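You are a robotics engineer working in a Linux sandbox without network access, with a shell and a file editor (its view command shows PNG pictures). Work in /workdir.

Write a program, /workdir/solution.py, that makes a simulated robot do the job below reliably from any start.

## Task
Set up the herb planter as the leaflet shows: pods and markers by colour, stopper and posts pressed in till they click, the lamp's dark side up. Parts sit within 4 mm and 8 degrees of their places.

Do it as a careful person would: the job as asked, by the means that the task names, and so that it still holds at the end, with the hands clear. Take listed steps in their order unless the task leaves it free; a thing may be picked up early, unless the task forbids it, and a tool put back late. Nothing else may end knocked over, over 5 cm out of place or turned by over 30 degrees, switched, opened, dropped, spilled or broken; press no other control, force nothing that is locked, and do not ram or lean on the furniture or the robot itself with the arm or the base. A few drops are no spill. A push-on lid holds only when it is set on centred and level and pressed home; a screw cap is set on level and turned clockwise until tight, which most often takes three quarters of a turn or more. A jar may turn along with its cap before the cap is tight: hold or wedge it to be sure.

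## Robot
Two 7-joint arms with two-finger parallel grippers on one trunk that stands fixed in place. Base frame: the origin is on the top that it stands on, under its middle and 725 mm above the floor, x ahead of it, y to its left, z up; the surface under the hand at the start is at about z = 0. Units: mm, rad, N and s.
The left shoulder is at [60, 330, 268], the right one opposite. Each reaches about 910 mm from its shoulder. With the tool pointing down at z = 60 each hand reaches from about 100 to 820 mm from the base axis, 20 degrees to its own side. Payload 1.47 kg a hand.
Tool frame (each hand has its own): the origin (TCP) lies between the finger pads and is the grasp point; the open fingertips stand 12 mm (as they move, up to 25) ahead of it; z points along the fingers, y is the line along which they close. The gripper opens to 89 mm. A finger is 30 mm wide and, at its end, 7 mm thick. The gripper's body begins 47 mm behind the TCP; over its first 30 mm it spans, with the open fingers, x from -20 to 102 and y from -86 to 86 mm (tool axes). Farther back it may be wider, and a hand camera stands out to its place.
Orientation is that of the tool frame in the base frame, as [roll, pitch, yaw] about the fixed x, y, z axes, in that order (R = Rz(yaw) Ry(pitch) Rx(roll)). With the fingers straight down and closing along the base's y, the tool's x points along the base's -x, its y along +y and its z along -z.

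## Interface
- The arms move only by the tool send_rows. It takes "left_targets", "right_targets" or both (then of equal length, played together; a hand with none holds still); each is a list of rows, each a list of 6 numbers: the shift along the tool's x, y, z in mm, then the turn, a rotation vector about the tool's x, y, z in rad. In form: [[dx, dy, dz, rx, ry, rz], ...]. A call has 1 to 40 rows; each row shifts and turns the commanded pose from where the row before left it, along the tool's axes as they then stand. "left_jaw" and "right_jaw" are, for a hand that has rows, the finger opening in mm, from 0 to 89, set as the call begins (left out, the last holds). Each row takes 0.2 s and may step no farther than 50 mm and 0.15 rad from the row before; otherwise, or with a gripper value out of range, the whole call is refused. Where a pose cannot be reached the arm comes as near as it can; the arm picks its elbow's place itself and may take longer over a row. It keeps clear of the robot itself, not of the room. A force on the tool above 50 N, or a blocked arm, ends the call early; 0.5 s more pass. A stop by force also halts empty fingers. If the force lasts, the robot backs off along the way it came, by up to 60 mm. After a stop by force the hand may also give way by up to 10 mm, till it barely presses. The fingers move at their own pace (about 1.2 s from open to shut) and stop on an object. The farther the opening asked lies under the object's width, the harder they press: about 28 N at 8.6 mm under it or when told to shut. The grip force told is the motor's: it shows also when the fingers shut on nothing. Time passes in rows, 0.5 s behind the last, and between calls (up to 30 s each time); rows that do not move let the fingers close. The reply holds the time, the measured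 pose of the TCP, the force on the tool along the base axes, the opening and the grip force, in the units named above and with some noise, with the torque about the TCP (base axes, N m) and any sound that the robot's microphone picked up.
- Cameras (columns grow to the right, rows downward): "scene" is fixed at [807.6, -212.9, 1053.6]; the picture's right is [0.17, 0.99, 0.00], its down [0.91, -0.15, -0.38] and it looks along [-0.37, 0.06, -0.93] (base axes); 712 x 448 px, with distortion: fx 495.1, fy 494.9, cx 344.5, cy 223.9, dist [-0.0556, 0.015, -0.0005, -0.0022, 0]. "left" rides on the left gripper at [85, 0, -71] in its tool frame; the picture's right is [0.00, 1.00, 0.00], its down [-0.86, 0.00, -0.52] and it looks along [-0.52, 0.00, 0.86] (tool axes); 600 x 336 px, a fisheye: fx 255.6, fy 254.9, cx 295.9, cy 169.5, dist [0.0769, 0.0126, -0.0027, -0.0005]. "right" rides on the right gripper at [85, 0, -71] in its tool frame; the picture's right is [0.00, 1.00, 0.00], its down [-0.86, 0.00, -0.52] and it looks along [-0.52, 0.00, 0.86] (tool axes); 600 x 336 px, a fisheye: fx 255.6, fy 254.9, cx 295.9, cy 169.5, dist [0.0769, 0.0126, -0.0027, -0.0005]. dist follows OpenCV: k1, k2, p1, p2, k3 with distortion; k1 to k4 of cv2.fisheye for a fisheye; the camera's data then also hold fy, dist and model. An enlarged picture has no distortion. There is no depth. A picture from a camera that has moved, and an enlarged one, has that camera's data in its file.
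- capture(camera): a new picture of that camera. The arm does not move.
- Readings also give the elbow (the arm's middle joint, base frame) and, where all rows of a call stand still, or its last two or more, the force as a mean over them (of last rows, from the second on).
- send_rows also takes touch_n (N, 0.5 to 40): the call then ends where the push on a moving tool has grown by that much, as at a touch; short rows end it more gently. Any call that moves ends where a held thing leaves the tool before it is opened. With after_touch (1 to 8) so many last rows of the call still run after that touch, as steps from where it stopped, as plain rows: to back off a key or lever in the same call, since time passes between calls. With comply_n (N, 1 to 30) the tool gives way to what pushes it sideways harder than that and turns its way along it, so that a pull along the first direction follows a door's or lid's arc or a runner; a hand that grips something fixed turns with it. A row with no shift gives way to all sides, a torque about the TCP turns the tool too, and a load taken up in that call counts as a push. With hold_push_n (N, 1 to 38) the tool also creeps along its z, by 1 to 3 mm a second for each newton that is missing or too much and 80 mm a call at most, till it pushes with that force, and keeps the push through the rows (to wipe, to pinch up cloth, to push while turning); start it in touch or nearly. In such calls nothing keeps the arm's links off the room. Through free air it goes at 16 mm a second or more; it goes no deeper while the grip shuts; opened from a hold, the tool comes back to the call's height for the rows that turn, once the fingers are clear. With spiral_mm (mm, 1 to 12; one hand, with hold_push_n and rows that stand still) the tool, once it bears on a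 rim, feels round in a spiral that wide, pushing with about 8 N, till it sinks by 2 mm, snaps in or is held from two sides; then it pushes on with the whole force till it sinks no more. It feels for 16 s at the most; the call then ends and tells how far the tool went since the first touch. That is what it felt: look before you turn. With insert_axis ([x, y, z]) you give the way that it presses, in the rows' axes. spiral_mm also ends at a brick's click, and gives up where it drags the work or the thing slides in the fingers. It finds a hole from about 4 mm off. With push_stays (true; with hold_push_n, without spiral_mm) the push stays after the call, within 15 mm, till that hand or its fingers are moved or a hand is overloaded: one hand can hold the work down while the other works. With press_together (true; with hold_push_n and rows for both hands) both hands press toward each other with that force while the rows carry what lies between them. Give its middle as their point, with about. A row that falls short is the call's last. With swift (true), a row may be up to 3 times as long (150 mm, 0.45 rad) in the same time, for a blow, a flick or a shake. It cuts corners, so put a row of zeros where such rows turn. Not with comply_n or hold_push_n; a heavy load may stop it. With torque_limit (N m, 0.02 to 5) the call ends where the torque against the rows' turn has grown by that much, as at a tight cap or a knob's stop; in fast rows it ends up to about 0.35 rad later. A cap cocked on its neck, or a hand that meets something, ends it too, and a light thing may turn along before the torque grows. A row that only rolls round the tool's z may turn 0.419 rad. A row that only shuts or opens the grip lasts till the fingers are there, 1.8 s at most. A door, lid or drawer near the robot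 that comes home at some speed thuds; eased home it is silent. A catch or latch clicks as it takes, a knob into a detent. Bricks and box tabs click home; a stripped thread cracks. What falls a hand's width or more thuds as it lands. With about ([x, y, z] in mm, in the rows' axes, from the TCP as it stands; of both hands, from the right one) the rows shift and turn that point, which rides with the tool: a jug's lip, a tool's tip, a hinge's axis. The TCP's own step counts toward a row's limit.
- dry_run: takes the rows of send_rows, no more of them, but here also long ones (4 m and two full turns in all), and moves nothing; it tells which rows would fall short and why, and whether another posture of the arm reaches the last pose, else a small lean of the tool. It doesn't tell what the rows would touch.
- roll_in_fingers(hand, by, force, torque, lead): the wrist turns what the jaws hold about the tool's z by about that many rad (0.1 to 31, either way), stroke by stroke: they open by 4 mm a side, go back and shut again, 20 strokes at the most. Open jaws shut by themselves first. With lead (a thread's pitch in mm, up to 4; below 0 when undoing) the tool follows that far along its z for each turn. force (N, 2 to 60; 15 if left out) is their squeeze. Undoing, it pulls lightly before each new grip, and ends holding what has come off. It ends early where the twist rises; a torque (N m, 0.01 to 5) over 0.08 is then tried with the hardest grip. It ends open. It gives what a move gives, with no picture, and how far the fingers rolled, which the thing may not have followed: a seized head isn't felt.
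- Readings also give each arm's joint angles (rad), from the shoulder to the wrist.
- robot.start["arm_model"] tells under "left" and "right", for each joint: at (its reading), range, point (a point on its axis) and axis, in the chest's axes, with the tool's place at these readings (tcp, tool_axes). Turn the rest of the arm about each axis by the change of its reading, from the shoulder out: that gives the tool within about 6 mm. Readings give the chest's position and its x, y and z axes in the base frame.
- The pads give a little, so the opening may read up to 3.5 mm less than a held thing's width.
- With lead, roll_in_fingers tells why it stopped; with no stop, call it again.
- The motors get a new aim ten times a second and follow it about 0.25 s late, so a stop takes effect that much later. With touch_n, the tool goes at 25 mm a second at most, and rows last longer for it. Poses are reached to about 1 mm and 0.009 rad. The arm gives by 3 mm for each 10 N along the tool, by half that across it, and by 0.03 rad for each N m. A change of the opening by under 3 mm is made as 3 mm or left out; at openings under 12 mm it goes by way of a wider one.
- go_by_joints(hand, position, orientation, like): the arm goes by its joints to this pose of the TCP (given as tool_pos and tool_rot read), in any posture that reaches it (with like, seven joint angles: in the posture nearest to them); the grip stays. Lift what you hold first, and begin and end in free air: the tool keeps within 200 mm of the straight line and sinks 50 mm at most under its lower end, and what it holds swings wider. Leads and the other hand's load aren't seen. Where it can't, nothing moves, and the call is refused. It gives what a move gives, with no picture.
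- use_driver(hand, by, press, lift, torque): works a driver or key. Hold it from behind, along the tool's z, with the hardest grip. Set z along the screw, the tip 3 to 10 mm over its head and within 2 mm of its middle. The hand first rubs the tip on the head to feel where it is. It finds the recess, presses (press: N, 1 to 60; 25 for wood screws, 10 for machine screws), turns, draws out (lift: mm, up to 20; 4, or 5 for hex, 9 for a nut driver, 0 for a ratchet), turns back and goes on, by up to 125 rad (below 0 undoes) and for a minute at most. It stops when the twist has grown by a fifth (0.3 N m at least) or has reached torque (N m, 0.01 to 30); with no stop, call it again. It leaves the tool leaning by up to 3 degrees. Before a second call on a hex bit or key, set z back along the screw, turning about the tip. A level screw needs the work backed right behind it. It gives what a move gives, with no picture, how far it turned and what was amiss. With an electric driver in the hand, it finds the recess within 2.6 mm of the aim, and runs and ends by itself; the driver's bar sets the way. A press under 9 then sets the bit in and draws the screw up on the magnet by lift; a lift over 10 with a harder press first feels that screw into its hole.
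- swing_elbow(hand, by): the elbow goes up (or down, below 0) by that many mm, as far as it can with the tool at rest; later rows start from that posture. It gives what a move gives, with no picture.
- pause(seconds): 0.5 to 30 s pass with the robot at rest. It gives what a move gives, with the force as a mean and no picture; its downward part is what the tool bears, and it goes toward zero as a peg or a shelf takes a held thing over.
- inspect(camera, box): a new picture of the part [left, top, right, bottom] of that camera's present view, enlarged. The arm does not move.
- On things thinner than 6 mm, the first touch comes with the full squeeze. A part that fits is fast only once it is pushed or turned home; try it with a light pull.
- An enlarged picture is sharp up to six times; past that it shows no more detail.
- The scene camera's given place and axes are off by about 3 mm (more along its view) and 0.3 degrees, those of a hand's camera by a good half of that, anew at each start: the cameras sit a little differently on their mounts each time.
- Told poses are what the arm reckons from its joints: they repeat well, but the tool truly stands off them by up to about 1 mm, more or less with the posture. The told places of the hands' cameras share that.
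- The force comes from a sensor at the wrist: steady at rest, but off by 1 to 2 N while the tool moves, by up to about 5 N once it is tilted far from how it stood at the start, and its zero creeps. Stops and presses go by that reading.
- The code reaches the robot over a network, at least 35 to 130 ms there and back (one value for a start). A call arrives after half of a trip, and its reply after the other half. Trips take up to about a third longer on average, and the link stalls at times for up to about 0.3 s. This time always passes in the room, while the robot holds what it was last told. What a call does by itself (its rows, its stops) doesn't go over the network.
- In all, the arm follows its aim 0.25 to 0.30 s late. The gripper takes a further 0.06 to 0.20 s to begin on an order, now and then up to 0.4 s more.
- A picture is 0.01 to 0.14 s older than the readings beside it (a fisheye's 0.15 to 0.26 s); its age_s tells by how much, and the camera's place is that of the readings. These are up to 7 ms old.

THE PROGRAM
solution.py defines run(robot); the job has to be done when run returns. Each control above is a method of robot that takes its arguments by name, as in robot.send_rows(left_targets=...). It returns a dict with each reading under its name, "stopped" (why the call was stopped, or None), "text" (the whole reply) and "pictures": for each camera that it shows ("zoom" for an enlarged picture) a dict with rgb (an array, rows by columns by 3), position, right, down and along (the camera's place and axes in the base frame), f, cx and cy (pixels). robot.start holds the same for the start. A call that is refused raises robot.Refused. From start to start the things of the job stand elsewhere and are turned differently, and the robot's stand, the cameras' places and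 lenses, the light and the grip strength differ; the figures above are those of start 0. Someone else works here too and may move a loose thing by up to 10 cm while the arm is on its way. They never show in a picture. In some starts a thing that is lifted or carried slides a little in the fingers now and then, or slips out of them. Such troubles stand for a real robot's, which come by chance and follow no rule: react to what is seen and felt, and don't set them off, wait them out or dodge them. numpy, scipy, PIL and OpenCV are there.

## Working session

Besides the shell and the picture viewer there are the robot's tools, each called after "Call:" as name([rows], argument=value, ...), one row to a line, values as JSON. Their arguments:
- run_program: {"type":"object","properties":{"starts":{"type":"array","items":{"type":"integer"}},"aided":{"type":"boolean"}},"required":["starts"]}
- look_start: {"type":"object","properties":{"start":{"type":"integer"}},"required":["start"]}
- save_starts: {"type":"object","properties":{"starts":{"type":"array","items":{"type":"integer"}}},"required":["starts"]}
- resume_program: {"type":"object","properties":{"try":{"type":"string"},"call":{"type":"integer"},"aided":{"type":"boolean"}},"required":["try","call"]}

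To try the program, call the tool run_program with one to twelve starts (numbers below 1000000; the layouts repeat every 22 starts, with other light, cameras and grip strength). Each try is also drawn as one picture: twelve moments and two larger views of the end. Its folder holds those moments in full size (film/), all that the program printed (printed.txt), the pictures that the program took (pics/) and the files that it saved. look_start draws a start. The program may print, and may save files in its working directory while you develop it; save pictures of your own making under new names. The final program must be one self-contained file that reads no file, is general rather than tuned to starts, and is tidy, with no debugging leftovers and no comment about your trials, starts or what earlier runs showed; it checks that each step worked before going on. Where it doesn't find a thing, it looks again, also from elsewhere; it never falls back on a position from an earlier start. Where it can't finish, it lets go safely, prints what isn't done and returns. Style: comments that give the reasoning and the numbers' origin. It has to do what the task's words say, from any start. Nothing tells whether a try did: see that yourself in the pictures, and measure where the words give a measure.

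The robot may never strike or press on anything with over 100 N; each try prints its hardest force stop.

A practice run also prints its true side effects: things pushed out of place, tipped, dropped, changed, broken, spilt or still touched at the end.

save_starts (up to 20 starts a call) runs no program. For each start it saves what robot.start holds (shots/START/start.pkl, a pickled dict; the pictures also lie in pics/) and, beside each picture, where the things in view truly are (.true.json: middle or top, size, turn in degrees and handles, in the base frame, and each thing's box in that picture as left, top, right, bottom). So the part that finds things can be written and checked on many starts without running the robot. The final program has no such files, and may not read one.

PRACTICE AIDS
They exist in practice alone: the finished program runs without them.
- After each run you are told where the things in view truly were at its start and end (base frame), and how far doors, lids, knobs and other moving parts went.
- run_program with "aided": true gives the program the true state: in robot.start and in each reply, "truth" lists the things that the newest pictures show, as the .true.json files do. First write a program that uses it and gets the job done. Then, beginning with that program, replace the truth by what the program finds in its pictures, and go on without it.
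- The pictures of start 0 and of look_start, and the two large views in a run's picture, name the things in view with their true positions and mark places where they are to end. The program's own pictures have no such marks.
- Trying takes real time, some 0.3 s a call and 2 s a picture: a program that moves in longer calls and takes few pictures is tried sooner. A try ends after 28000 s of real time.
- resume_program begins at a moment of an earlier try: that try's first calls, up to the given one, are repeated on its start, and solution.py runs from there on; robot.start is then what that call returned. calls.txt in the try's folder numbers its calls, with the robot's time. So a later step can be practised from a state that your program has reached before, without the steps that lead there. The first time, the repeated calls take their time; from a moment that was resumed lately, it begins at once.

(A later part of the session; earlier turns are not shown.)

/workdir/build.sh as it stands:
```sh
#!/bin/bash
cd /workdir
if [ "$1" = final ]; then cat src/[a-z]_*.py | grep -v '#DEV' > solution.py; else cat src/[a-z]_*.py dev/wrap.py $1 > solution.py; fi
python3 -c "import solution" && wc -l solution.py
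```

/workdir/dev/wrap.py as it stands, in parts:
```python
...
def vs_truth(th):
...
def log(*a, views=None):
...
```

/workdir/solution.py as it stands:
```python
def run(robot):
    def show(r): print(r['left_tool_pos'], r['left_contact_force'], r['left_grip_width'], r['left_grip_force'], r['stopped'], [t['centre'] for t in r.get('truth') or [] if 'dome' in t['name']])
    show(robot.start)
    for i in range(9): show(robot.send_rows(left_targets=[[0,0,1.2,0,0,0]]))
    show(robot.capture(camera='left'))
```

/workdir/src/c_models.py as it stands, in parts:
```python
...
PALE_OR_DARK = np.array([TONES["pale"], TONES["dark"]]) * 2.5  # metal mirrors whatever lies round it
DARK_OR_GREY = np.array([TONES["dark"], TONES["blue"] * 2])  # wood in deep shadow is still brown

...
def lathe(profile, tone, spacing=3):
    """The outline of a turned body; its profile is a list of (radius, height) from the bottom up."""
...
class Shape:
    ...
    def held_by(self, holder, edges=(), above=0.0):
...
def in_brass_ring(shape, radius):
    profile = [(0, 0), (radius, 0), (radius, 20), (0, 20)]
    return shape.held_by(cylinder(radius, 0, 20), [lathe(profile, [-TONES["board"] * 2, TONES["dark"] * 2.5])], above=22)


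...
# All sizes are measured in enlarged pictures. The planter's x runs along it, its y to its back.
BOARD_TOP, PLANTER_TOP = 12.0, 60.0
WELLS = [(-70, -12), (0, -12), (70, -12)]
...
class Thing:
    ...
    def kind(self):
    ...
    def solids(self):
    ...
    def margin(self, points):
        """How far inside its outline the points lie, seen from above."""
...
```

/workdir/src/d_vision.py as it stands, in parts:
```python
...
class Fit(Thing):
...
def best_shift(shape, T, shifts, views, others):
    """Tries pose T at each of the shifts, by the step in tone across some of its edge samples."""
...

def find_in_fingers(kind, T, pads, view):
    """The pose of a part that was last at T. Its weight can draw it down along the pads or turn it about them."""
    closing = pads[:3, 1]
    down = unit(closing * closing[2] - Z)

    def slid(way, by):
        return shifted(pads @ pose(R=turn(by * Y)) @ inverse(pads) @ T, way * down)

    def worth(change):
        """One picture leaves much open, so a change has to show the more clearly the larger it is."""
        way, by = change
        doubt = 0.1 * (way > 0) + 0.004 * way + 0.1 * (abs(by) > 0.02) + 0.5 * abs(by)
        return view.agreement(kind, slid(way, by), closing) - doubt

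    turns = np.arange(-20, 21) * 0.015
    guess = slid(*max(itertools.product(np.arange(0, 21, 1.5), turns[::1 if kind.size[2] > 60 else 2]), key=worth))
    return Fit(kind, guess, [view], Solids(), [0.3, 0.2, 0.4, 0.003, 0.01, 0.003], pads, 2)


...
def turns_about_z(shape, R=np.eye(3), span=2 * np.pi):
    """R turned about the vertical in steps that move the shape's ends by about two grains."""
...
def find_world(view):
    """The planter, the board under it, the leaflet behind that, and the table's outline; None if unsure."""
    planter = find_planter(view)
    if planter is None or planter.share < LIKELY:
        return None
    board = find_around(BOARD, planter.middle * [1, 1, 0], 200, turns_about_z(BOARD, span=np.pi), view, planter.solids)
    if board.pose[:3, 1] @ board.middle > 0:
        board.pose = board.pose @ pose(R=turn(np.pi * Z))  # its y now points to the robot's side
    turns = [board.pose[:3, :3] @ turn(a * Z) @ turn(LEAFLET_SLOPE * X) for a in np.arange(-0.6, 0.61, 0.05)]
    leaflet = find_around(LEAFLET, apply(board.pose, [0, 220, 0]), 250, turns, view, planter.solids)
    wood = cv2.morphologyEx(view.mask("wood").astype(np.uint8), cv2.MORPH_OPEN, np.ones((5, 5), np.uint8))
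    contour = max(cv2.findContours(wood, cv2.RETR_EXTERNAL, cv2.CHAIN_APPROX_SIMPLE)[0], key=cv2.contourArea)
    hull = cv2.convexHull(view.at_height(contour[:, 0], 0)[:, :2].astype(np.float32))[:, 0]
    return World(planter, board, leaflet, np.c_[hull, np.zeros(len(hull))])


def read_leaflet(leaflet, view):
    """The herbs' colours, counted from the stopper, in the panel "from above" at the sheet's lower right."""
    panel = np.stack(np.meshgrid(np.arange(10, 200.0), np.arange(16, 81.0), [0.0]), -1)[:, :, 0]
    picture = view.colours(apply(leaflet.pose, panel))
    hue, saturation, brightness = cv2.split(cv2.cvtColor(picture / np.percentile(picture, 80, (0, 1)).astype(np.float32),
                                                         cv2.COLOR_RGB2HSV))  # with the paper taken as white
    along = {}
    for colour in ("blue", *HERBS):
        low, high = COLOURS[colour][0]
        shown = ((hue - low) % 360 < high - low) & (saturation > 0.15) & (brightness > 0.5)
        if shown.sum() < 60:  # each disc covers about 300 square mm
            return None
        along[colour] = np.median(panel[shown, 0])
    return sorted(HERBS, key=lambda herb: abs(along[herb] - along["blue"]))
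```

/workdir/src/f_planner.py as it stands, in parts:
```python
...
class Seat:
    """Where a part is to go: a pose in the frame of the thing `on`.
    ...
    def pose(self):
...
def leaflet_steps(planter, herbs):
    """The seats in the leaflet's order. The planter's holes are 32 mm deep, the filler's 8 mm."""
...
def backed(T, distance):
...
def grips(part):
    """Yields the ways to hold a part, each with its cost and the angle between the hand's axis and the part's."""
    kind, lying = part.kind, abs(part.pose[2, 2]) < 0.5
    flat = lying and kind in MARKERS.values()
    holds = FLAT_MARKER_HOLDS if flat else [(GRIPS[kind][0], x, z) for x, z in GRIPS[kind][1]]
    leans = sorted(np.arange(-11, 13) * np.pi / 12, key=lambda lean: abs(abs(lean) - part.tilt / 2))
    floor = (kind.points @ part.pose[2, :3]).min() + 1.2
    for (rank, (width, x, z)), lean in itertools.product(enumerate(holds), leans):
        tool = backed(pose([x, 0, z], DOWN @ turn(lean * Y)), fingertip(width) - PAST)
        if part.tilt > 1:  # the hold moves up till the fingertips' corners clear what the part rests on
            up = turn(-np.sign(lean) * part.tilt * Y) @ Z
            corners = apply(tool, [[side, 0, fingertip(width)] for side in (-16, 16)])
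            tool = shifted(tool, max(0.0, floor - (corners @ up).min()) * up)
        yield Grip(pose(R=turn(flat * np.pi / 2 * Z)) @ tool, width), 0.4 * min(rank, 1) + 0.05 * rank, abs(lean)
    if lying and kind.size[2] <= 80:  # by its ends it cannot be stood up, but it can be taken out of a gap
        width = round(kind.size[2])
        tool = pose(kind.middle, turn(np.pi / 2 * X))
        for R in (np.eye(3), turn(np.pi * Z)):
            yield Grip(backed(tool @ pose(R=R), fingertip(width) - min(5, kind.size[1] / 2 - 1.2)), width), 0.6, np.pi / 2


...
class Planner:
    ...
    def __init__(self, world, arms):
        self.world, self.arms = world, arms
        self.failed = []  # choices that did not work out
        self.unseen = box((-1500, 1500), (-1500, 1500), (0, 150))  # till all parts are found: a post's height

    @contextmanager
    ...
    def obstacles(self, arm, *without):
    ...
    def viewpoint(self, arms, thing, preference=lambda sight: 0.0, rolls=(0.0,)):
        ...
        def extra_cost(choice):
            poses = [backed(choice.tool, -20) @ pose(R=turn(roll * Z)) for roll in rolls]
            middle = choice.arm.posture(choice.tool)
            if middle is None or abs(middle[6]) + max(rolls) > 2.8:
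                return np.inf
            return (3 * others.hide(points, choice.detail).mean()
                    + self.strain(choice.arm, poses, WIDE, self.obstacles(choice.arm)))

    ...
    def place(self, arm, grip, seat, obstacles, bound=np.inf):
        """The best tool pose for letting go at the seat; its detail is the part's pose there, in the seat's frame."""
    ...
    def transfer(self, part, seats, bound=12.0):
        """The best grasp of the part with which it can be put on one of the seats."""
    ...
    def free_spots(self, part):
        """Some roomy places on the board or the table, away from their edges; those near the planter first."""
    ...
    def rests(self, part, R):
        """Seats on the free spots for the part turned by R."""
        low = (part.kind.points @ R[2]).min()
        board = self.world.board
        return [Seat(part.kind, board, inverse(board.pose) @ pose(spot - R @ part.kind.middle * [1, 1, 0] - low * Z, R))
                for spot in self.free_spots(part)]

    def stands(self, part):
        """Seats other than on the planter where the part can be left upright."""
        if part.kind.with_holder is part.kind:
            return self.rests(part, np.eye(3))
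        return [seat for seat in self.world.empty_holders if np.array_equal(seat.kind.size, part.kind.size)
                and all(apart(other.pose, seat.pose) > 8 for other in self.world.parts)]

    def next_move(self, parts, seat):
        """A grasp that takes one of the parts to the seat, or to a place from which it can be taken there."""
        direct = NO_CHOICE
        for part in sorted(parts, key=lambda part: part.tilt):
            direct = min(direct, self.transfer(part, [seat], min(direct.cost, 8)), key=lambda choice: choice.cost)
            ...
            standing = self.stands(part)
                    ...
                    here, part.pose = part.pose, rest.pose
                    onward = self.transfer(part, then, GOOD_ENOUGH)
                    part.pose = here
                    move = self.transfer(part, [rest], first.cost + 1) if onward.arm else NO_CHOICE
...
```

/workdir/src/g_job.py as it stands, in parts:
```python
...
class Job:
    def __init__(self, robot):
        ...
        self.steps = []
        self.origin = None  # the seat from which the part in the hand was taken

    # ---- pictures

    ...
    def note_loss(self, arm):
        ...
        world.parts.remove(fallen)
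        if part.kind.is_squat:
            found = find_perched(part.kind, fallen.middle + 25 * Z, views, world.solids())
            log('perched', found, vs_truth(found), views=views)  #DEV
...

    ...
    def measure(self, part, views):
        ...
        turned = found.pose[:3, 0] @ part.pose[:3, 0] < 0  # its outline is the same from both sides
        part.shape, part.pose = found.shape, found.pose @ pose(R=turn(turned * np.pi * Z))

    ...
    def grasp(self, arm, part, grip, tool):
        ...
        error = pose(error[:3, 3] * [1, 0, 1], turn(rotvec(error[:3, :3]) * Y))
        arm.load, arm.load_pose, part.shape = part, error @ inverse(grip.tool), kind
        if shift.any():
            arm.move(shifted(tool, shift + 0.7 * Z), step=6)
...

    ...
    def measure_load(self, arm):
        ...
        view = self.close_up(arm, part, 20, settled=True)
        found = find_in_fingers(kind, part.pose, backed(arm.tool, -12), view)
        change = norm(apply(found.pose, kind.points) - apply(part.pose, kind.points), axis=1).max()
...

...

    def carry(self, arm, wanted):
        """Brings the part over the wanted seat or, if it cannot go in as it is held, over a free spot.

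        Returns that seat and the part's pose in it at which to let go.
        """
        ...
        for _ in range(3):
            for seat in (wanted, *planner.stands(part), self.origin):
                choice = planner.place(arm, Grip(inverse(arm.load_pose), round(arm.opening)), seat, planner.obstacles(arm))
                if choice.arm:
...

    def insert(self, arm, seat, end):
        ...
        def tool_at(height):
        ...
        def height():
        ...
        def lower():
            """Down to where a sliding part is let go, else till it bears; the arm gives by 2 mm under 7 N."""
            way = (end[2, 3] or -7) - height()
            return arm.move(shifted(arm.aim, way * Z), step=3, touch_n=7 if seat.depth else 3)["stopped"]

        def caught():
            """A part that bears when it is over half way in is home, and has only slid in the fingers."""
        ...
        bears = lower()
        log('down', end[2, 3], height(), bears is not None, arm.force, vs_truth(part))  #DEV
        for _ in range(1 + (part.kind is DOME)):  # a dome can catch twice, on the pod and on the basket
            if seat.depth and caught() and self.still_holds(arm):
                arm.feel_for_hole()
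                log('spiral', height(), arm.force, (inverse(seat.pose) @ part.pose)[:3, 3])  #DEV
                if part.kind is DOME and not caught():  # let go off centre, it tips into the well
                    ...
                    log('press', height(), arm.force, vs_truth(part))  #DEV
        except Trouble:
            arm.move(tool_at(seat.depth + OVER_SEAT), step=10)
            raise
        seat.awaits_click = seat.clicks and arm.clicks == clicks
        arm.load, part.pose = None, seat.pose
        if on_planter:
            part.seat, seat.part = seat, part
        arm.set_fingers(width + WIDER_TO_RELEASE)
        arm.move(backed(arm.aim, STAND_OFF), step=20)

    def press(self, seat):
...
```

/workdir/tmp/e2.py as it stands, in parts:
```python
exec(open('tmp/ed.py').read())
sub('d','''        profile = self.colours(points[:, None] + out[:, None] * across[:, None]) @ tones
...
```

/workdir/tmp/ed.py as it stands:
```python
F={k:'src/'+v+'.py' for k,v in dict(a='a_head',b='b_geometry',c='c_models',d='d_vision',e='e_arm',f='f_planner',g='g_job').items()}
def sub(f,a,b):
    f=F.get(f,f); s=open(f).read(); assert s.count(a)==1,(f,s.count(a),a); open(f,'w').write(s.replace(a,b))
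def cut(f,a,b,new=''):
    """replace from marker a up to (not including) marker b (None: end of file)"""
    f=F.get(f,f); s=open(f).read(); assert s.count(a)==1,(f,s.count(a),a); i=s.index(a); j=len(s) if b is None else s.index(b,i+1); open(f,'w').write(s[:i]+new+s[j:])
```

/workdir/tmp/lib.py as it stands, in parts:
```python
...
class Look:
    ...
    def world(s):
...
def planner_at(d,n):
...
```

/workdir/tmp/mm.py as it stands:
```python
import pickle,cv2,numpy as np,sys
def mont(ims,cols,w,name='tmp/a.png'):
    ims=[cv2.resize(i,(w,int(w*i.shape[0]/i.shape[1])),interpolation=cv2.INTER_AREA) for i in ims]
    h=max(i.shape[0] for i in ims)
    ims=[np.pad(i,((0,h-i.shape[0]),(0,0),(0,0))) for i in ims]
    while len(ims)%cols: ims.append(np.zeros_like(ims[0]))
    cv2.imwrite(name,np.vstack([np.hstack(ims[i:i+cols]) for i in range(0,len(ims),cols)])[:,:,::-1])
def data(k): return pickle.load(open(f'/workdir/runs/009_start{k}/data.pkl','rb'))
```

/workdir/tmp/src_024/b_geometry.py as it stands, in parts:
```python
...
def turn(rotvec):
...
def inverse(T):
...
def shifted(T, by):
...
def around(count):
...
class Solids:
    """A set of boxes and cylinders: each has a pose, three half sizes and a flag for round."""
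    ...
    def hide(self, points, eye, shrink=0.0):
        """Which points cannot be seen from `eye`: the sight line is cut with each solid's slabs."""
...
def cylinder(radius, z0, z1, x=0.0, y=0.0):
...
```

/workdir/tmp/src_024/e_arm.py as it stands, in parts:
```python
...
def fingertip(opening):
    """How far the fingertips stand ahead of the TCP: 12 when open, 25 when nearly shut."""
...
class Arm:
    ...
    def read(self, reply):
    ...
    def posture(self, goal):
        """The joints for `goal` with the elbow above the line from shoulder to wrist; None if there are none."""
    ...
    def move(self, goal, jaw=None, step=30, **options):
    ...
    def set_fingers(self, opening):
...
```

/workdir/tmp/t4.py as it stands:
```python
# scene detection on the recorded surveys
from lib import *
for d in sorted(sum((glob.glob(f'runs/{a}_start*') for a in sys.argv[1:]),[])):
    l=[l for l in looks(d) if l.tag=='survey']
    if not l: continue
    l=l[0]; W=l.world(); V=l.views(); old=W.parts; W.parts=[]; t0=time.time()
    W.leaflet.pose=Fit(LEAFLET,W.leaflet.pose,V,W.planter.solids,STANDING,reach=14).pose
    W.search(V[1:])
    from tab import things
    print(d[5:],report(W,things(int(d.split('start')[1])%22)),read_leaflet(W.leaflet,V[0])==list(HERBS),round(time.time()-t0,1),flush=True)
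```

```bash
cd /workdir && grep " load " runs/025_start150/log.txt | tail -24 | awk '{print $1,$4,$6}' | tr '\n' ';'; echo; cat > tmp/d10.py <<'E'
from lib import *
for n in (110,140,172):
    l,W,arms,P=planner_at('runs/025_start132',n)
    f=l.fits[0]; part=min([p for p in W.parts if p.kind is f.kind],key=lambda p:norm(p.middle-f.middle)); part.pose=f.pose
    seat=leaflet_steps(W.planter,HERBS)[2]
    c=P.transfer(part,[seat]); print(n,'direct',c.cost,part.middle,part.pose[:3,2])
    m=P.next_move([part],seat); r=m.detail.seat; here,part.pose=part.pose,r.pose
    o=P.transfer(part,[seat]); print('  staged at',part.middle,part.pose[:3,2],'onward',o.cost,o.tool[:3,3],o.tool[:3,2],o.arm.posture(o.tool),o.arm.posture(backed(o.tool,75)))
    for d in ([2,0,0],[-2,0,0],[0,2,0],[0,-2,0],[0,0,-.7],[0,0,.7]):
        part.pose=shifted(r.pose,np.array(d)); print('    ',d,round(P.transfer(part,[seat]).cost,2),end='')
    print()
E
python3 tmp/d10.py
```

```text
199 s0.74/65 0.41;224 s0.74/68 0.71;248 s0.67/72 0.33;270 s0.87/67 0.17;302 s0.76/63 0.25;337 s0.58/55 0.72;359 s0.37/61 13.49;362 s0.46/73 13.64;365 s0.37/73 0.13;387 s0.34/73 0.35;411 s0.26/73 0.45;435 s0.31/73 0.93;458 s0.26/73 0.67;482 s0.28/73 0.28;506 s0.34/73 0.64;517 s0.06/140 0.73;540 s0.08/139 0.68;563 s0.10/138 0.30;586 s0.08/137 0.28;609 s0.09/137 0.44;631 s0.09/137 0.28;652 s0.07/138 1.03;675 s0.08/136 0.42;698 s0.09/136 0.27;
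110 direct inf [ 665.9  -526.76   21.71] [ 0.75 -0.66  0.01]
  staged at [ 727.95 -303.78   34.  ] [-0. -1.  0.] onward 3.7375573758760003 [ 722.61 -322.5    53.94] [ 0.22  0.5  -0.84] [-0.16  0.78  0.04  1.52  0.76  0.82  0.84] [-0.23  0.64  0.03  1.56  0.7   0.93  0.87]
     [2, 0, 0] 3.71     [-2, 0, 0] 3.76     [0, 2, 0] 3.72     [0, -2, 0] 3.76     [0, 0, -0.7] 3.77     [0, 0, 0.7] 3.71
140 direct 3.7360397177590583 [ 726.36 -304.55   33.95] [ 0.   -1.    0.01]
  staged at [ 727.95 -303.78   34.  ] [-0. -1.  0.] onward 3.7375573758760003 [ 722.61 -322.5    53.94] [ 0.22  0.5  -0.84] [-0.16  0.78  0.04  1.52  0.76  0.82  0.84] [-0.23  0.64  0.03  1.56  0.7   0.93  0.87]
     [2, 0, 0] 3.71     [-2, 0, 0] 3.76     [0, 2, 0] 3.72     [0, -2, 0] 3.76     [0, 0, -0.7] 3.77     [0, 0, 0.7] 3.71
172 direct 3.719969024067151 [ 725.79 -304.4    34.08] [ 0.   -1.    0.01]
  staged at [ 727.95 -303.78   34.  ] [-0. -1.  0.] onward 3.7375573758760003 [ 722.61 -322.5    53.94] [ 0.22  0.5  -0.84] [-0.16  0.78  0.04  1.52  0.76  0.82  0.84] [-0.23  0.64  0.03  1.56  0.7   0.93  0.87]
     [2, 0, 0] 3.71     [-2, 0, 0] 3.76     [0, 2, 0] 3.72     [0, -2, 0] 3.76     [0, 0, -0.7] 3.77     [0, 0, 0.7] 3.71
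```

```bash
cd /workdir && cat > tmp/e3.py <<'E'
exec(open('tmp/ed.py').read())
sub('d','''    """The pose of a part that was last at T. Its weight can draw it down along the pads or turn it about them."""''',
'''    """The pose of a part that was last at T. It can slide up or down along the pads, and turn about them."""''')
sub('d','doubt = 0.1 * (way > 0) + 0.004 * way + ','doubt = 0.1 * (way != 0) + 0.004 * abs(way) + ')
sub('d','np.arange(0, 21, 1.5)','np.arange(-15 * was_pushed, 21, 1.5)')
sub('d','def find_in_fingers(kind, T, pads, view):','def find_in_fingers(kind, T, pads, view, was_pushed):')
sub('d','It can slide up or down along the pads, and turn about them.','It can turn about the pads and slide down, or up if it was pushed.')
sub('g','backed(arm.tool, -12), view)','backed(arm.tool, -12), view, was_pushed=self.misses > 0)')
sub('g','''        self.origin = None  # the seat from which the part in the hand was taken
''','''        self.origin = None  # the seat from which the part in the hand was taken
        self.misses = 0  # how often that part has not gone in
''')
sub('g','''        arm.load, arm.load_pose, part.shape = part, error @ inverse(grip.tool), kind
''','''        arm.load, arm.load_pose, part.shape, self.misses = part, error @ inverse(grip.tool), kind, 0
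''')
sub('g','''    def carry(self, arm, wanted):
        """Brings the part over the wanted seat or, if it cannot go in as it is held, over a free spot.
''','''    def carry(self, arm, wanted):
        """Brings the part over the wanted seat or, if it does not go in as it is held, over a free spot.
''')
sub('g','''            for seat in (wanted, *planner.stands(part), self.origin):
''','''            for seat in [wanted] * (self.misses < 2) + planner.stands(part) + [self.origin]:
''')
sub('g','''            """Down to where a sliding part is let go, else till it bears; the arm gives by 2 mm under 7 N."""
            way = (end[2, 3] or -7) - height()''','''            """Down to where a sliding part is let go, else till it bears, even if it has risen in the fingers."""
            way = (end[2, 3] or -18) - height()''')
sub('g','''        log('down', end[2, 3], height(), bears is not None, arm.force, vs_truth(part))  #DEV
''','''        log('down', end[2, 3], height(), bears is not None, arm.force, vs_truth(part))  #DEV
        if caught():  # it may only have grazed a rim
            bears = lower()
            log('again down', height(), bears is not None, arm.force)  #DEV
''')
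sub('g','''        except Trouble:
            arm.move(tool_at(seat.depth + OVER_SEAT), step=10)
''','''        except Trouble:
            self.misses += 1
            arm.move(tool_at(seat.depth + OVER_SEAT), step=10)
''')
sub('g','''            part.seat, seat.part = seat, part
        arm.set_fingers(width''','''            part.seat, seat.part = seat, part
        else:
            self.planner.used_rests.append(seat.pose)
        arm.set_fingers(width''')
sub('f','''        self.failed = []  # choices that did not work out
''','''        self.failed = []  # choices that did not work out
        self.used_rests = []  # poses in which parts were put down; a second time would help no more than the first
''')
cut('f','''        return [Seat(part.kind, board, inverse(board.pose) @ pose(spot''','    def stands(','''        poses = [pose(spot - R @ part.kind.middle * [1, 1, 0] - low * Z, R) for spot in self.free_spots(part)]
        return [Seat(part.kind, board, inverse(board.pose) @ T) for T in poses
                if not any(np.allclose(T, used, atol=0.1) for used in self.used_rests)]

''')
sub('f','''        if part.kind.with_holder is part.kind:
''','''        if part.kind.is_squat:
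''')
sub('f','''                    onward = self.transfer(part, then, GOOD_ENOUGH)
''','''                    onward = self.transfer(part, then, min(direct.cost - 1, GOOD_ENOUGH))  # it has to be worth it
''')
E
python3 tmp/e3.py && ./build.sh && cat tmp/resume.py | head -40; (timeout 500 python3 tmp/t7.py 0 9 13 > tmp/a.txt 2>&1 & timeout 500 python3 tmp/t7.py 2 17 18 19 > tmp/b.txt 2>&1; wait; cat tmp/a.txt tmp/b.txt | cut -c1-200)
```

```text
2084 solution.py
# usage: resume.py 016_119 CALL body.py  -> builds solution.py with the world of the last look before CALL
from lib import *
import base64,os
d='runs/'+sys.argv[1].replace('_','_start'); n=int(sys.argv[2]); L=[l for l in looks(d) if l.n<=n]; l=L[-1].L
mount={}
for x in L[::-1]:
    v=x.views()[-1]; k='scene' if v.eye[2]>800 else min(x.L['arms'],key=lambda a:norm(a[1][:3,3]-v.eye))[0]
    mount.setdefault(k,(inverse(v.told)@v.camera).tolist())
    if len(mount)==3: break
S=dict(things=[(a,b,c.tolist()) for a,b,c in l['things']],table=l['table'].tolist(),holders=[(a,b.tolist(),c) for a,b,c in l['holders']] if isinstance(l['holders'],list) else [],mount=mount,loads=[None if a[2] is None else a[2].tolist() for a in l['arms']])
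lens={k:{a:(b if a!='rgb' else np.shape(b)) for a,b in p.items()} for k,p in pickle.load(open('shots/0/start.pkl','rb'))['pictures'].items()}
for k in lens:
    f=glob.glob(f'{d}/pics/000_{k}.json')
    if f: lens[k].update({a:b for a,b in loadpic(f[0][:-4]+'png').items() if a!='rgb'})
lens={k:{a:(b.tolist() if hasattr(b,'tolist') else b) for a,b in p.items()} for k,p in lens.items()}
open('dev/x.py','w').write(f'S={S!r}\nLENS={lens!r}\n'+'''
def resumed(robot):
    pics = {k: dict(p, rgb=np.zeros(p['rgb'], np.uint8)) for k, p in LENS.items()}
    robot.start = dict(robot.start, pictures=pics)
    job = Job(robot); SH = {s.name: s for s in [PLANTER, BOARD, LEAFLET, *KIT]}
    t = [Thing(SH[a].with_holder if b else SH[a], np.array(c)) for a, b, c in S['things']]
    W = job.world = World(*t[:3], np.array(S['table'])); W.parts = t[3:]; W.empty_holders = [Seat(SH[a], W.board, np.array(b), c) for a, b, c in S['holders']]
    job.planner = Planner(W, job.arms); job.planner.unseen = Solids(); job.steps = leaflet_steps(W.planter, HERBS)
    job.scene_error = np.array(S['mount']['scene'])
    for a, lp in zip(job.arms, S['loads']):
        a.camera = pose([85, 0, -71], np.array([[0, 1, 0], [-.857, 0, -.515], [-.515, 0, .857]]).T); a.mount_error = np.array(S['mount'].get(a.side, np.eye(4)))
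        if apart(a.tool, a.rest) < 3: a.aim = a.rest
        if lp and a.squeeze > 8:
            a.load_pose = np.array(lp); a.load = min(W.parts, key=lambda p: apart(p.pose, a.tool @ a.load_pose))
    for s in job.steps:
        for p in W.parts:
            if p.kind is s.kind and apart(p.pose, s.pose) < 3 and p not in [a.load for a in job.arms]: p.seat, s.part, s.awaits_click = s, p, False
    return job
'''+open(sys.argv[3]).read())
os.system('./build.sh dev/x.py')
0 R R R j R[basket 2.9 30/60] R R R R R R R R R R R L R 13.8
9 R R R j R[basket 3.0 30/60] R R R R R R R R R R R R R 32.9
13 L[basket 2.3 30/30] j L[basket 3.8 45/45] j L[basket 3.2 45/45] L L L L L L L L R R L L L L 21.0
2 R R R R[basket 3.5 47/45] R R R R L L L L L L R R R 18.2
17 R R R R[basket 2.7 45/45] R L R L L L[dome 1.3 15/15 shift] L L L L L L L 24.8
18 L[basket 2.2 30/30] j L[basket 3.0 45/45] R L[basket 3.2 30/60] L L L L L j R L L R R L L L L 28.4
19 R R R[basket 2.8 30/60] R R R R R L L L L R R R R 12.3
```

```bash
cd /workdir && grep -n -v '#DEV' src/*.py | awk -F: '{l=$0; sub(/^[^:]*:[^:]*:/,"",l); if(length(l)>120) print}'; python3 -m pyflakes --version 2>&1 | head -1; cat src/b_geometry.py
```

```text
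src/c_models.py:100:    return shape.held_by(cylinder(radius, 0, 20), [lathe(profile, [-TONES["board"] * 2, TONES["dark"] * 2.5])], above=22)
src/d_vision.py:193:    guess = slid(*max(itertools.product(np.arange(-15 * was_pushed, 21, 1.5), turns[::1 if kind.size[2] > 60 else 2]), key=worth))
src/d_vision.py:233:    guesses = [best_shift(PLANTER, pose(places.mean(0) - R @ PLANTER.spot, R), places - places.mean(0), [view], Solids())
src/d_vision.py:448:    hue, saturation, brightness = cv2.split(cv2.cvtColor(picture / np.percentile(picture, 80, (0, 1)).astype(np.float32),
src/f_planner.py:89:            yield Grip(backed(tool @ pose(R=R), fingertip(width) - min(5, kind.size[1] / 2 - 1.2)), width), 0.6, np.pi / 2
src/f_planner.py:160:        # No camera watches the room behind the robot, so there the elbow stays near the shoulder and the hand stays out.
src/f_planner.py:231:        choices = [self.choice(arm, part.pose @ pose(R=turn((level + a) * Z)) @ grip.tool) for a in like_turns(part.kind)]
src/g_job.py:50:        pixels = np.clip(np.clip(pixels, -200, 200) + [lens["cx"], lens["cy"]], 12, np.shape(lens["rgb"])[1::-1] - np.array(13))
src/g_job.py:206:        urge = (1 + 10.0 * world.solids().hide(places, scene_eye)) * np.exp(np.minimum(world.board.margin(places), 0) / 100)
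src/g_job.py:327:        self.origin = Seat(kind, world.board, inverse(world.board.pose) @ part.pose, 20.0 * in_holder * (kind is not LAMP))
src/g_job.py:365:                choice = planner.place(arm, Grip(inverse(arm.load_pose), round(arm.opening)), seat, planner.obstacles(arm))
python3.13: No module named pyflakes
# ---------------------------------------------------------------------------------------- geometry

X, Y, Z = np.eye(3)
norm = np.linalg.norm


def unit(v):
    return v / (norm(v, axis=-1, keepdims=True) + 1e-12)


def turn(rotvec):
    return cv2.Rodrigues(np.array(rotvec, float))[0]


def rotvec(R):
    """The rotation vector of R; written out for small turns, which OpenCV rounds to zero."""
    if np.trace(R) > 2.9999:
        return np.array([R[2, 1] - R[1, 2], R[0, 2] - R[2, 0], R[1, 0] - R[0, 1]]) / 2
    return cv2.Rodrigues(np.array(R, float))[0].ravel()


def pose(position=(0, 0, 0), R=np.eye(3)):
    T = np.eye(4)
    T[:3, :3], T[:3, 3] = R, position
    return T


def inverse(T):
    return pose(-T[:3, :3].T @ T[:3, 3], T[:3, :3].T)


def apply(T, points):
    return np.asarray(points, float) @ T[:3, :3].T + T[:3, 3]


def shifted(T, by):
    return pose(T[:3, 3] + by, T[:3, :3])


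def angle(a, b):
    return np.arctan2(norm(np.cross(a, b)), a @ b)


def angle_about(axis, a, b):
    """The signed turn about the axis from direction a to direction b."""
    return np.arctan2(np.cross(a, b) @ axis, a @ b)


def swing(a, b):
    """The rotation vector of the shortest turn that takes direction a to direction b."""
    axis = np.cross(a, b)
    if norm(axis) < 1e-9:
        axis = np.cross(a, X if abs(a[0]) < 0.9 else Y)
    return unit(axis) * angle(a, b)


def heading(v):
    return np.arctan2(v[1], v[0])


def wrap(a):
    return (a + np.pi) % (2 * np.pi) - np.pi


def around(count):
    return np.arange(count) * 2 * np.pi / count


def apart(A, B):
    return norm(A[:3, 3] - B[:3, 3])


def between(A, B, step, step_turn=0.14):
    """Evenly spaced poses from A (left out) to B. A row may turn by 0.15 rad at most."""
    shift, rv = B[:3, 3] - A[:3, 3], rotvec(B[:3, :3] @ A[:3, :3].T)
    n = int(max(1, np.ceil(norm(shift) / step), np.ceil(norm(rv) / step_turn)))
    return [pose(A[:3, 3] + shift * k / n, turn(rv * k / n) @ A[:3, :3]) for k in range(1, n + 1)]


class Solids:
    """A set of boxes and cylinders: each has a pose, three half sizes and a flag for round."""

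    def __init__(self, poses=(), half=(), is_round=()):
        self.poses = np.array(poses, float).reshape(-1, 4, 4)
        self.half = np.array(half, float).reshape(-1, 3)
        self.is_round = np.array(is_round, bool)

    def __add__(self, other):
        return Solids(np.r_[self.poses, other.poses], np.r_[self.half, other.half],
                      np.r_[self.is_round, other.is_round])

    def moved(self, T):
        return Solids(T @ self.poses, self.half, self.is_round)

    def only(self, keep):
        return Solids(self.poses[keep], self.half[keep], self.is_round[keep])

    def _local(self, points):
        """The points in each solid's own frame, as [solid, axis, point]."""
        return self.poses[:, :3, :3].transpose(0, 2, 1) @ (points.T - self.poses[:, :3, 3:])

    def distances(self, points):
        """Signed distance of each point from each solid, as [solid, point]."""
        local, is_round = self._local(points), self.is_round
        over = np.abs(local) - self.half[:, :, None]
        over[is_round, 0] = np.sqrt(local[is_round, 0] ** 2 + local[is_round, 1] ** 2) - self.half[is_round, :1]
        over[is_round, 1] = -1e3
        return np.sqrt((np.maximum(over, 0) ** 2).sum(1)) + np.minimum(over.max(1), 0)

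    def near(self, centre, radius):
        return self.only(self.distances(centre[None])[:, 0] < radius)

    def clearance(self, points, enough=40.0):
        """The smallest distance of any of the points from any solid, as far as it is under `enough`."""
        low, high = points.min(0), points.max(0)
        reach = (np.abs(self.poses[:, :3, :3]) @ self.half[:, :, None])[..., 0] + enough
        centres = self.poses[:, :3, 3]
        close = self.only(((centres + reach > low) & (centres - reach < high)).all(1))
        return close.distances(points).min(initial=enough)

    def hide(self, points, eye, shrink=0.0):
        """Which points cannot be seen from `eye`: the sight line is cut with each solid's slabs."""
        start = self._local(points)
        ray = self._local(eye[None]) - start + 1e-9
        half = np.maximum(self.half - shrink, 0.01)[:, :, None]
        middle, spread = -start / ray, half / np.abs(ray)
        s, r = start[self.is_round, :2], ray[self.is_round, :2]
        length = (r * r).sum(1)
        nearest = -(s * r).sum(1) / length
        chord = nearest ** 2 - ((s * s).sum(1) - half[self.is_round, 0] ** 2) / length
        middle[self.is_round, :2] = nearest[:, None]
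        spread[self.is_round, :2] = (np.sign(chord) * np.sqrt(np.abs(chord)))[:, None]
        return (np.maximum((middle - spread).max(1), 0) < np.minimum((middle + spread).min(1), 1)).any(0)

    def surfaces(self, spacing):
        """For each solid, points on its surface that are at most `spacing` apart."""
        clouds = []
        for T, half, is_round in zip(self.poses, self.half, self.is_round):
            counts = np.ceil(2 * half / spacing).astype(int) + 1
            if is_round:
                counts[:2] = np.maximum(counts[:2], 5)
            grid = np.stack(np.meshgrid(*[np.linspace(-1, 1, n) for n in counts]), -1).reshape(-1, 3)
            grid = grid[np.abs(grid).max(1) == 1]
            if is_round:
                grid[:, :2] = unit(grid[:, :2]) * np.abs(grid[:, :2]).max(1, keepdims=True)
            clouds.append(apply(T, grid * half))
        return clouds


def box(x, y, z):
    """A box, given by its ranges along the three axes."""
    ranges = np.array([x, y, z], float)
    return Solids([pose(ranges.mean(1))], [np.abs(ranges[:, 1] - ranges[:, 0]) / 2], [False])


def cylinder(radius, z0, z1, x=0.0, y=0.0):
    return Solids([pose([x, y, (z0 + z1) / 2])], [[radius, radius, abs(z1 - z0) / 2]], [True])


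def bar(a, b, half_x, half_y):
    """A box that runs from point a to point b."""
    a, b = np.array(a, float), np.array(b, float)
    return Solids([pose((a + b) / 2, turn(swing(Z, b - a)))], [[half_x, half_y, norm(b - a) / 2]], [False])
```

```bash
cd /workdir && cat > tmp/e4.py <<'E'
exec(open('tmp/ed.py').read())
sub('c','''    profile = [(0, 0), (radius, 0), (radius, 20), (0, 20)]
    return shape.held_by(cylinder(radius, 0, 20), [lathe(profile, [-TONES["board"] * 2, TONES["dark"] * 2.5])], above=22)
''','''    edges = lathe([(0, 0), (radius, 0), (radius, RING_TOP), (0, RING_TOP)], YELLOW_OR_DARK)
    return shape.held_by(cylinder(radius, 0, RING_TOP), [edges], above=RING_TOP + 2)
''')
sub('c','''DARK_OR_GREY = np''','''YELLOW_OR_DARK = np.array([-TONES["board"] * 2, TONES["dark"] * 2.5])  # brass, against the board
DARK_OR_GREY = np''')
sub('c','BOARD_TOP, PLANTER_TOP = 12.0, 60.0','BOARD_TOP, PLANTER_TOP, RING_TOP = 12.0, 60.0, 20.0')
sub('d','''    turns = np.arange(-20, 21) * 0.015
    guess = slid(*max(itertools.product(np.arange(-15 * was_pushed, 21, 1.5), turns[::1 if kind.size[2] > 60 else 2]), key=worth))
''','''    ways = np.arange(-15 if was_pushed else 0, 21, 1.5)
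    turns = np.linspace(-0.3, 0.3, 41 if kind.size[2] > 60 else 21)  # steps that move its end by about 1 mm
    guess = slid(*max(itertools.product(ways, turns), key=worth))
''')
sub('d','''    guesses = [best_shift(PLANTER, pose(places.mean(0) - R @ PLANTER.spot, R), places - places.mean(0), [view], Solids())
               for places in seeds if len(places) > 150 for R in turns_about_z(PLANTER)]
''','''    seeds = [(places, places.mean(0)) for places in seeds if len(places) > 150]  # a fifth of its top at least
    guesses = [best_shift(PLANTER, pose(middle - R @ PLANTER.spot, R), places - middle, [view], Solids())
               for places, middle in seeds for R in turns_about_z(PLANTER)]
''')
cut('d','''    hue, saturation, brightness = cv2.split(cv2.cvtColor(picture /''','    along = {}','''    picture /= np.percentile(picture, 80, (0, 1))  # the paper is taken as white
    hue, saturation, brightness = cv2.split(cv2.cvtColor(picture, cv2.COLOR_RGB2HSV))
''')
sub('f','''        tool = pose(kind.middle, turn(np.pi / 2 * X))
        for R in (np.eye(3), turn(np.pi * Z)):
            yield Grip(backed(tool @ pose(R=R), fingertip(width) - min(5, kind.size[1] / 2 - 1.2)), width), 0.6, np.pi / 2
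''','''        tool = backed(pose(kind.middle, turn(np.pi / 2 * X)), fingertip(width) - min(5, kind.size[1] / 2 - 1.2))
        for a in around(2):
            yield Grip(tool @ spin(a), width), 0.6, np.pi / 2
''')
sub('b','''def inverse(T):''','''def spin(a):
    """The pose that is only turned about z."""
    return pose(R=turn(a * Z))


def inverse(T):''')
sub('f','part.pose @ pose(R=turn((level + a) * Z)) @ grip.tool','part.pose @ spin(level + a) @ grip.tool')
sub('f','pose(R=turn(flat * np.pi / 2 * Z))','spin(flat * np.pi / 2)')
sub('f','pose(R=turn(roll * Z))','spin(roll)')
sub('g','pose(R=turn(roll * Z))','spin(roll)')
sub('g','pose(R=turn(turned * np.pi * Z))','spin(turned * np.pi)')
sub('e','pose(R=turn(np.pi * Z))','spin(np.pi)')
sub('d','pose(R=turn(np.pi * Z))','spin(np.pi)')
sub('f','''        # No camera watches the room behind the robot, so there the elbow stays near the shoulder and the hand stays out.
''','''        # No camera watches the room behind the robot: the elbow may enter it only a little, the wrist not at all.
''')
sub('g','''        pixels = np.clip(np.clip(pixels, -200, 200) + [lens["cx"], lens["cy"]], 12, np.shape(lens["rgb"])[1::-1] - np.array(13))
''','''        pixels = np.clip(pixels, -200, 200) + [lens["cx"], lens["cy"]]
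        pixels = np.clip(pixels, 12, np.array(np.shape(lens["rgb"])[1::-1]) - 13)
''')
sub('g','''        urge = (1 + 10.0 * world.solids().hide(places, scene_eye)) * np.exp(np.minimum(world.board.margin(places), 0) / 100)
''','''        urge = np.exp(np.minimum(world.board.margin(places), 0) / 100)  # how likely a part is to be at each place
        urge *= 1 + 10 * world.solids().hide(places, scene_eye)
''')
sub('g','''        self.origin = Seat(kind, world.board, inverse(world.board.pose) @ part.pose, 20.0 * in_holder * (kind is not LAMP))
''','''        depth = RING_TOP if in_holder and kind is not LAMP else 0.0
        self.origin = Seat(kind, world.board, inverse(world.board.pose) @ part.pose, depth)
''')
sub('g','''            for seat in [wanted] * (self.misses < 2) + planner.stands(part) + [self.origin]:
                choice = planner.place(arm, Grip(inverse(arm.load_pose), round(arm.opening)), seat, planner.obstacles(arm))
''','''            grip = Grip(inverse(arm.load_pose), round(arm.opening))
            for seat in [wanted] * (self.misses < 2) + planner.stands(part) + [self.origin]:
                choice = planner.place(arm, grip, seat, planner.obstacles(arm))
''')
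E
python3 tmp/e4.py && ./build.sh final && awk 'length>120' solution.py; python3 - <<'E'
import ast,re,collections
s=open('/workdir/solution.py').read(); t=ast.parse(s)
names=[n.name for n in ast.walk(t) if isinstance(n,(ast.FunctionDef,ast.ClassDef))]+[x.id for n in t.body if isinstance(n,ast.Assign) for x in ast.walk(n.targets[0]) if isinstance(x,ast.Name)]
print('unused',[n for n in set(names) if len(re.findall(r'\b'+n+r'\b',s))<2])
for f in ast.walk(t):
    if isinstance(f,ast.FunctionDef):
        st={x.id for x in ast.walk(f) if isinstance(x,ast.Name) and isinstance(x.ctx,ast.Store)}|{a.arg for a in f.args.args}; ld={x.id for x in ast.walk(f) if isinstance(x,ast.Name) and isinstance(x.ctx,ast.Load)}
        if st-ld-{'_','self'}: print(f.name,st-ld-{'_','self'})
E
./build.sh; timeout 200 python3 tmp/t4.py 024 | cut -c1-200
```

```text
1990 solution.py
unused ['__add__']
2096 solution.py
024_start127 basket e6 tilt 22/21 s0.86/109; basket e23 tilt 104/90 s0.83/70; dome e3 tilt 33/26 s0.89/70; extra post [200. 115.  79.] t0.0 s0.81/93 True 13.7
024_start128 stopper e0 tilt 19/0 s0.90/43; extra post [199. 113.  79.] t0.0 s0.84/69 True 17.2
024_start129 extra post [200. 115.  79.] t0.0 s0.79/94 True 15.1
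024_start130 dome e5 tilt 30/0 s0.83/70; extra post [200. 115.  79.] t0.0 s0.80/94 True 20.8
```

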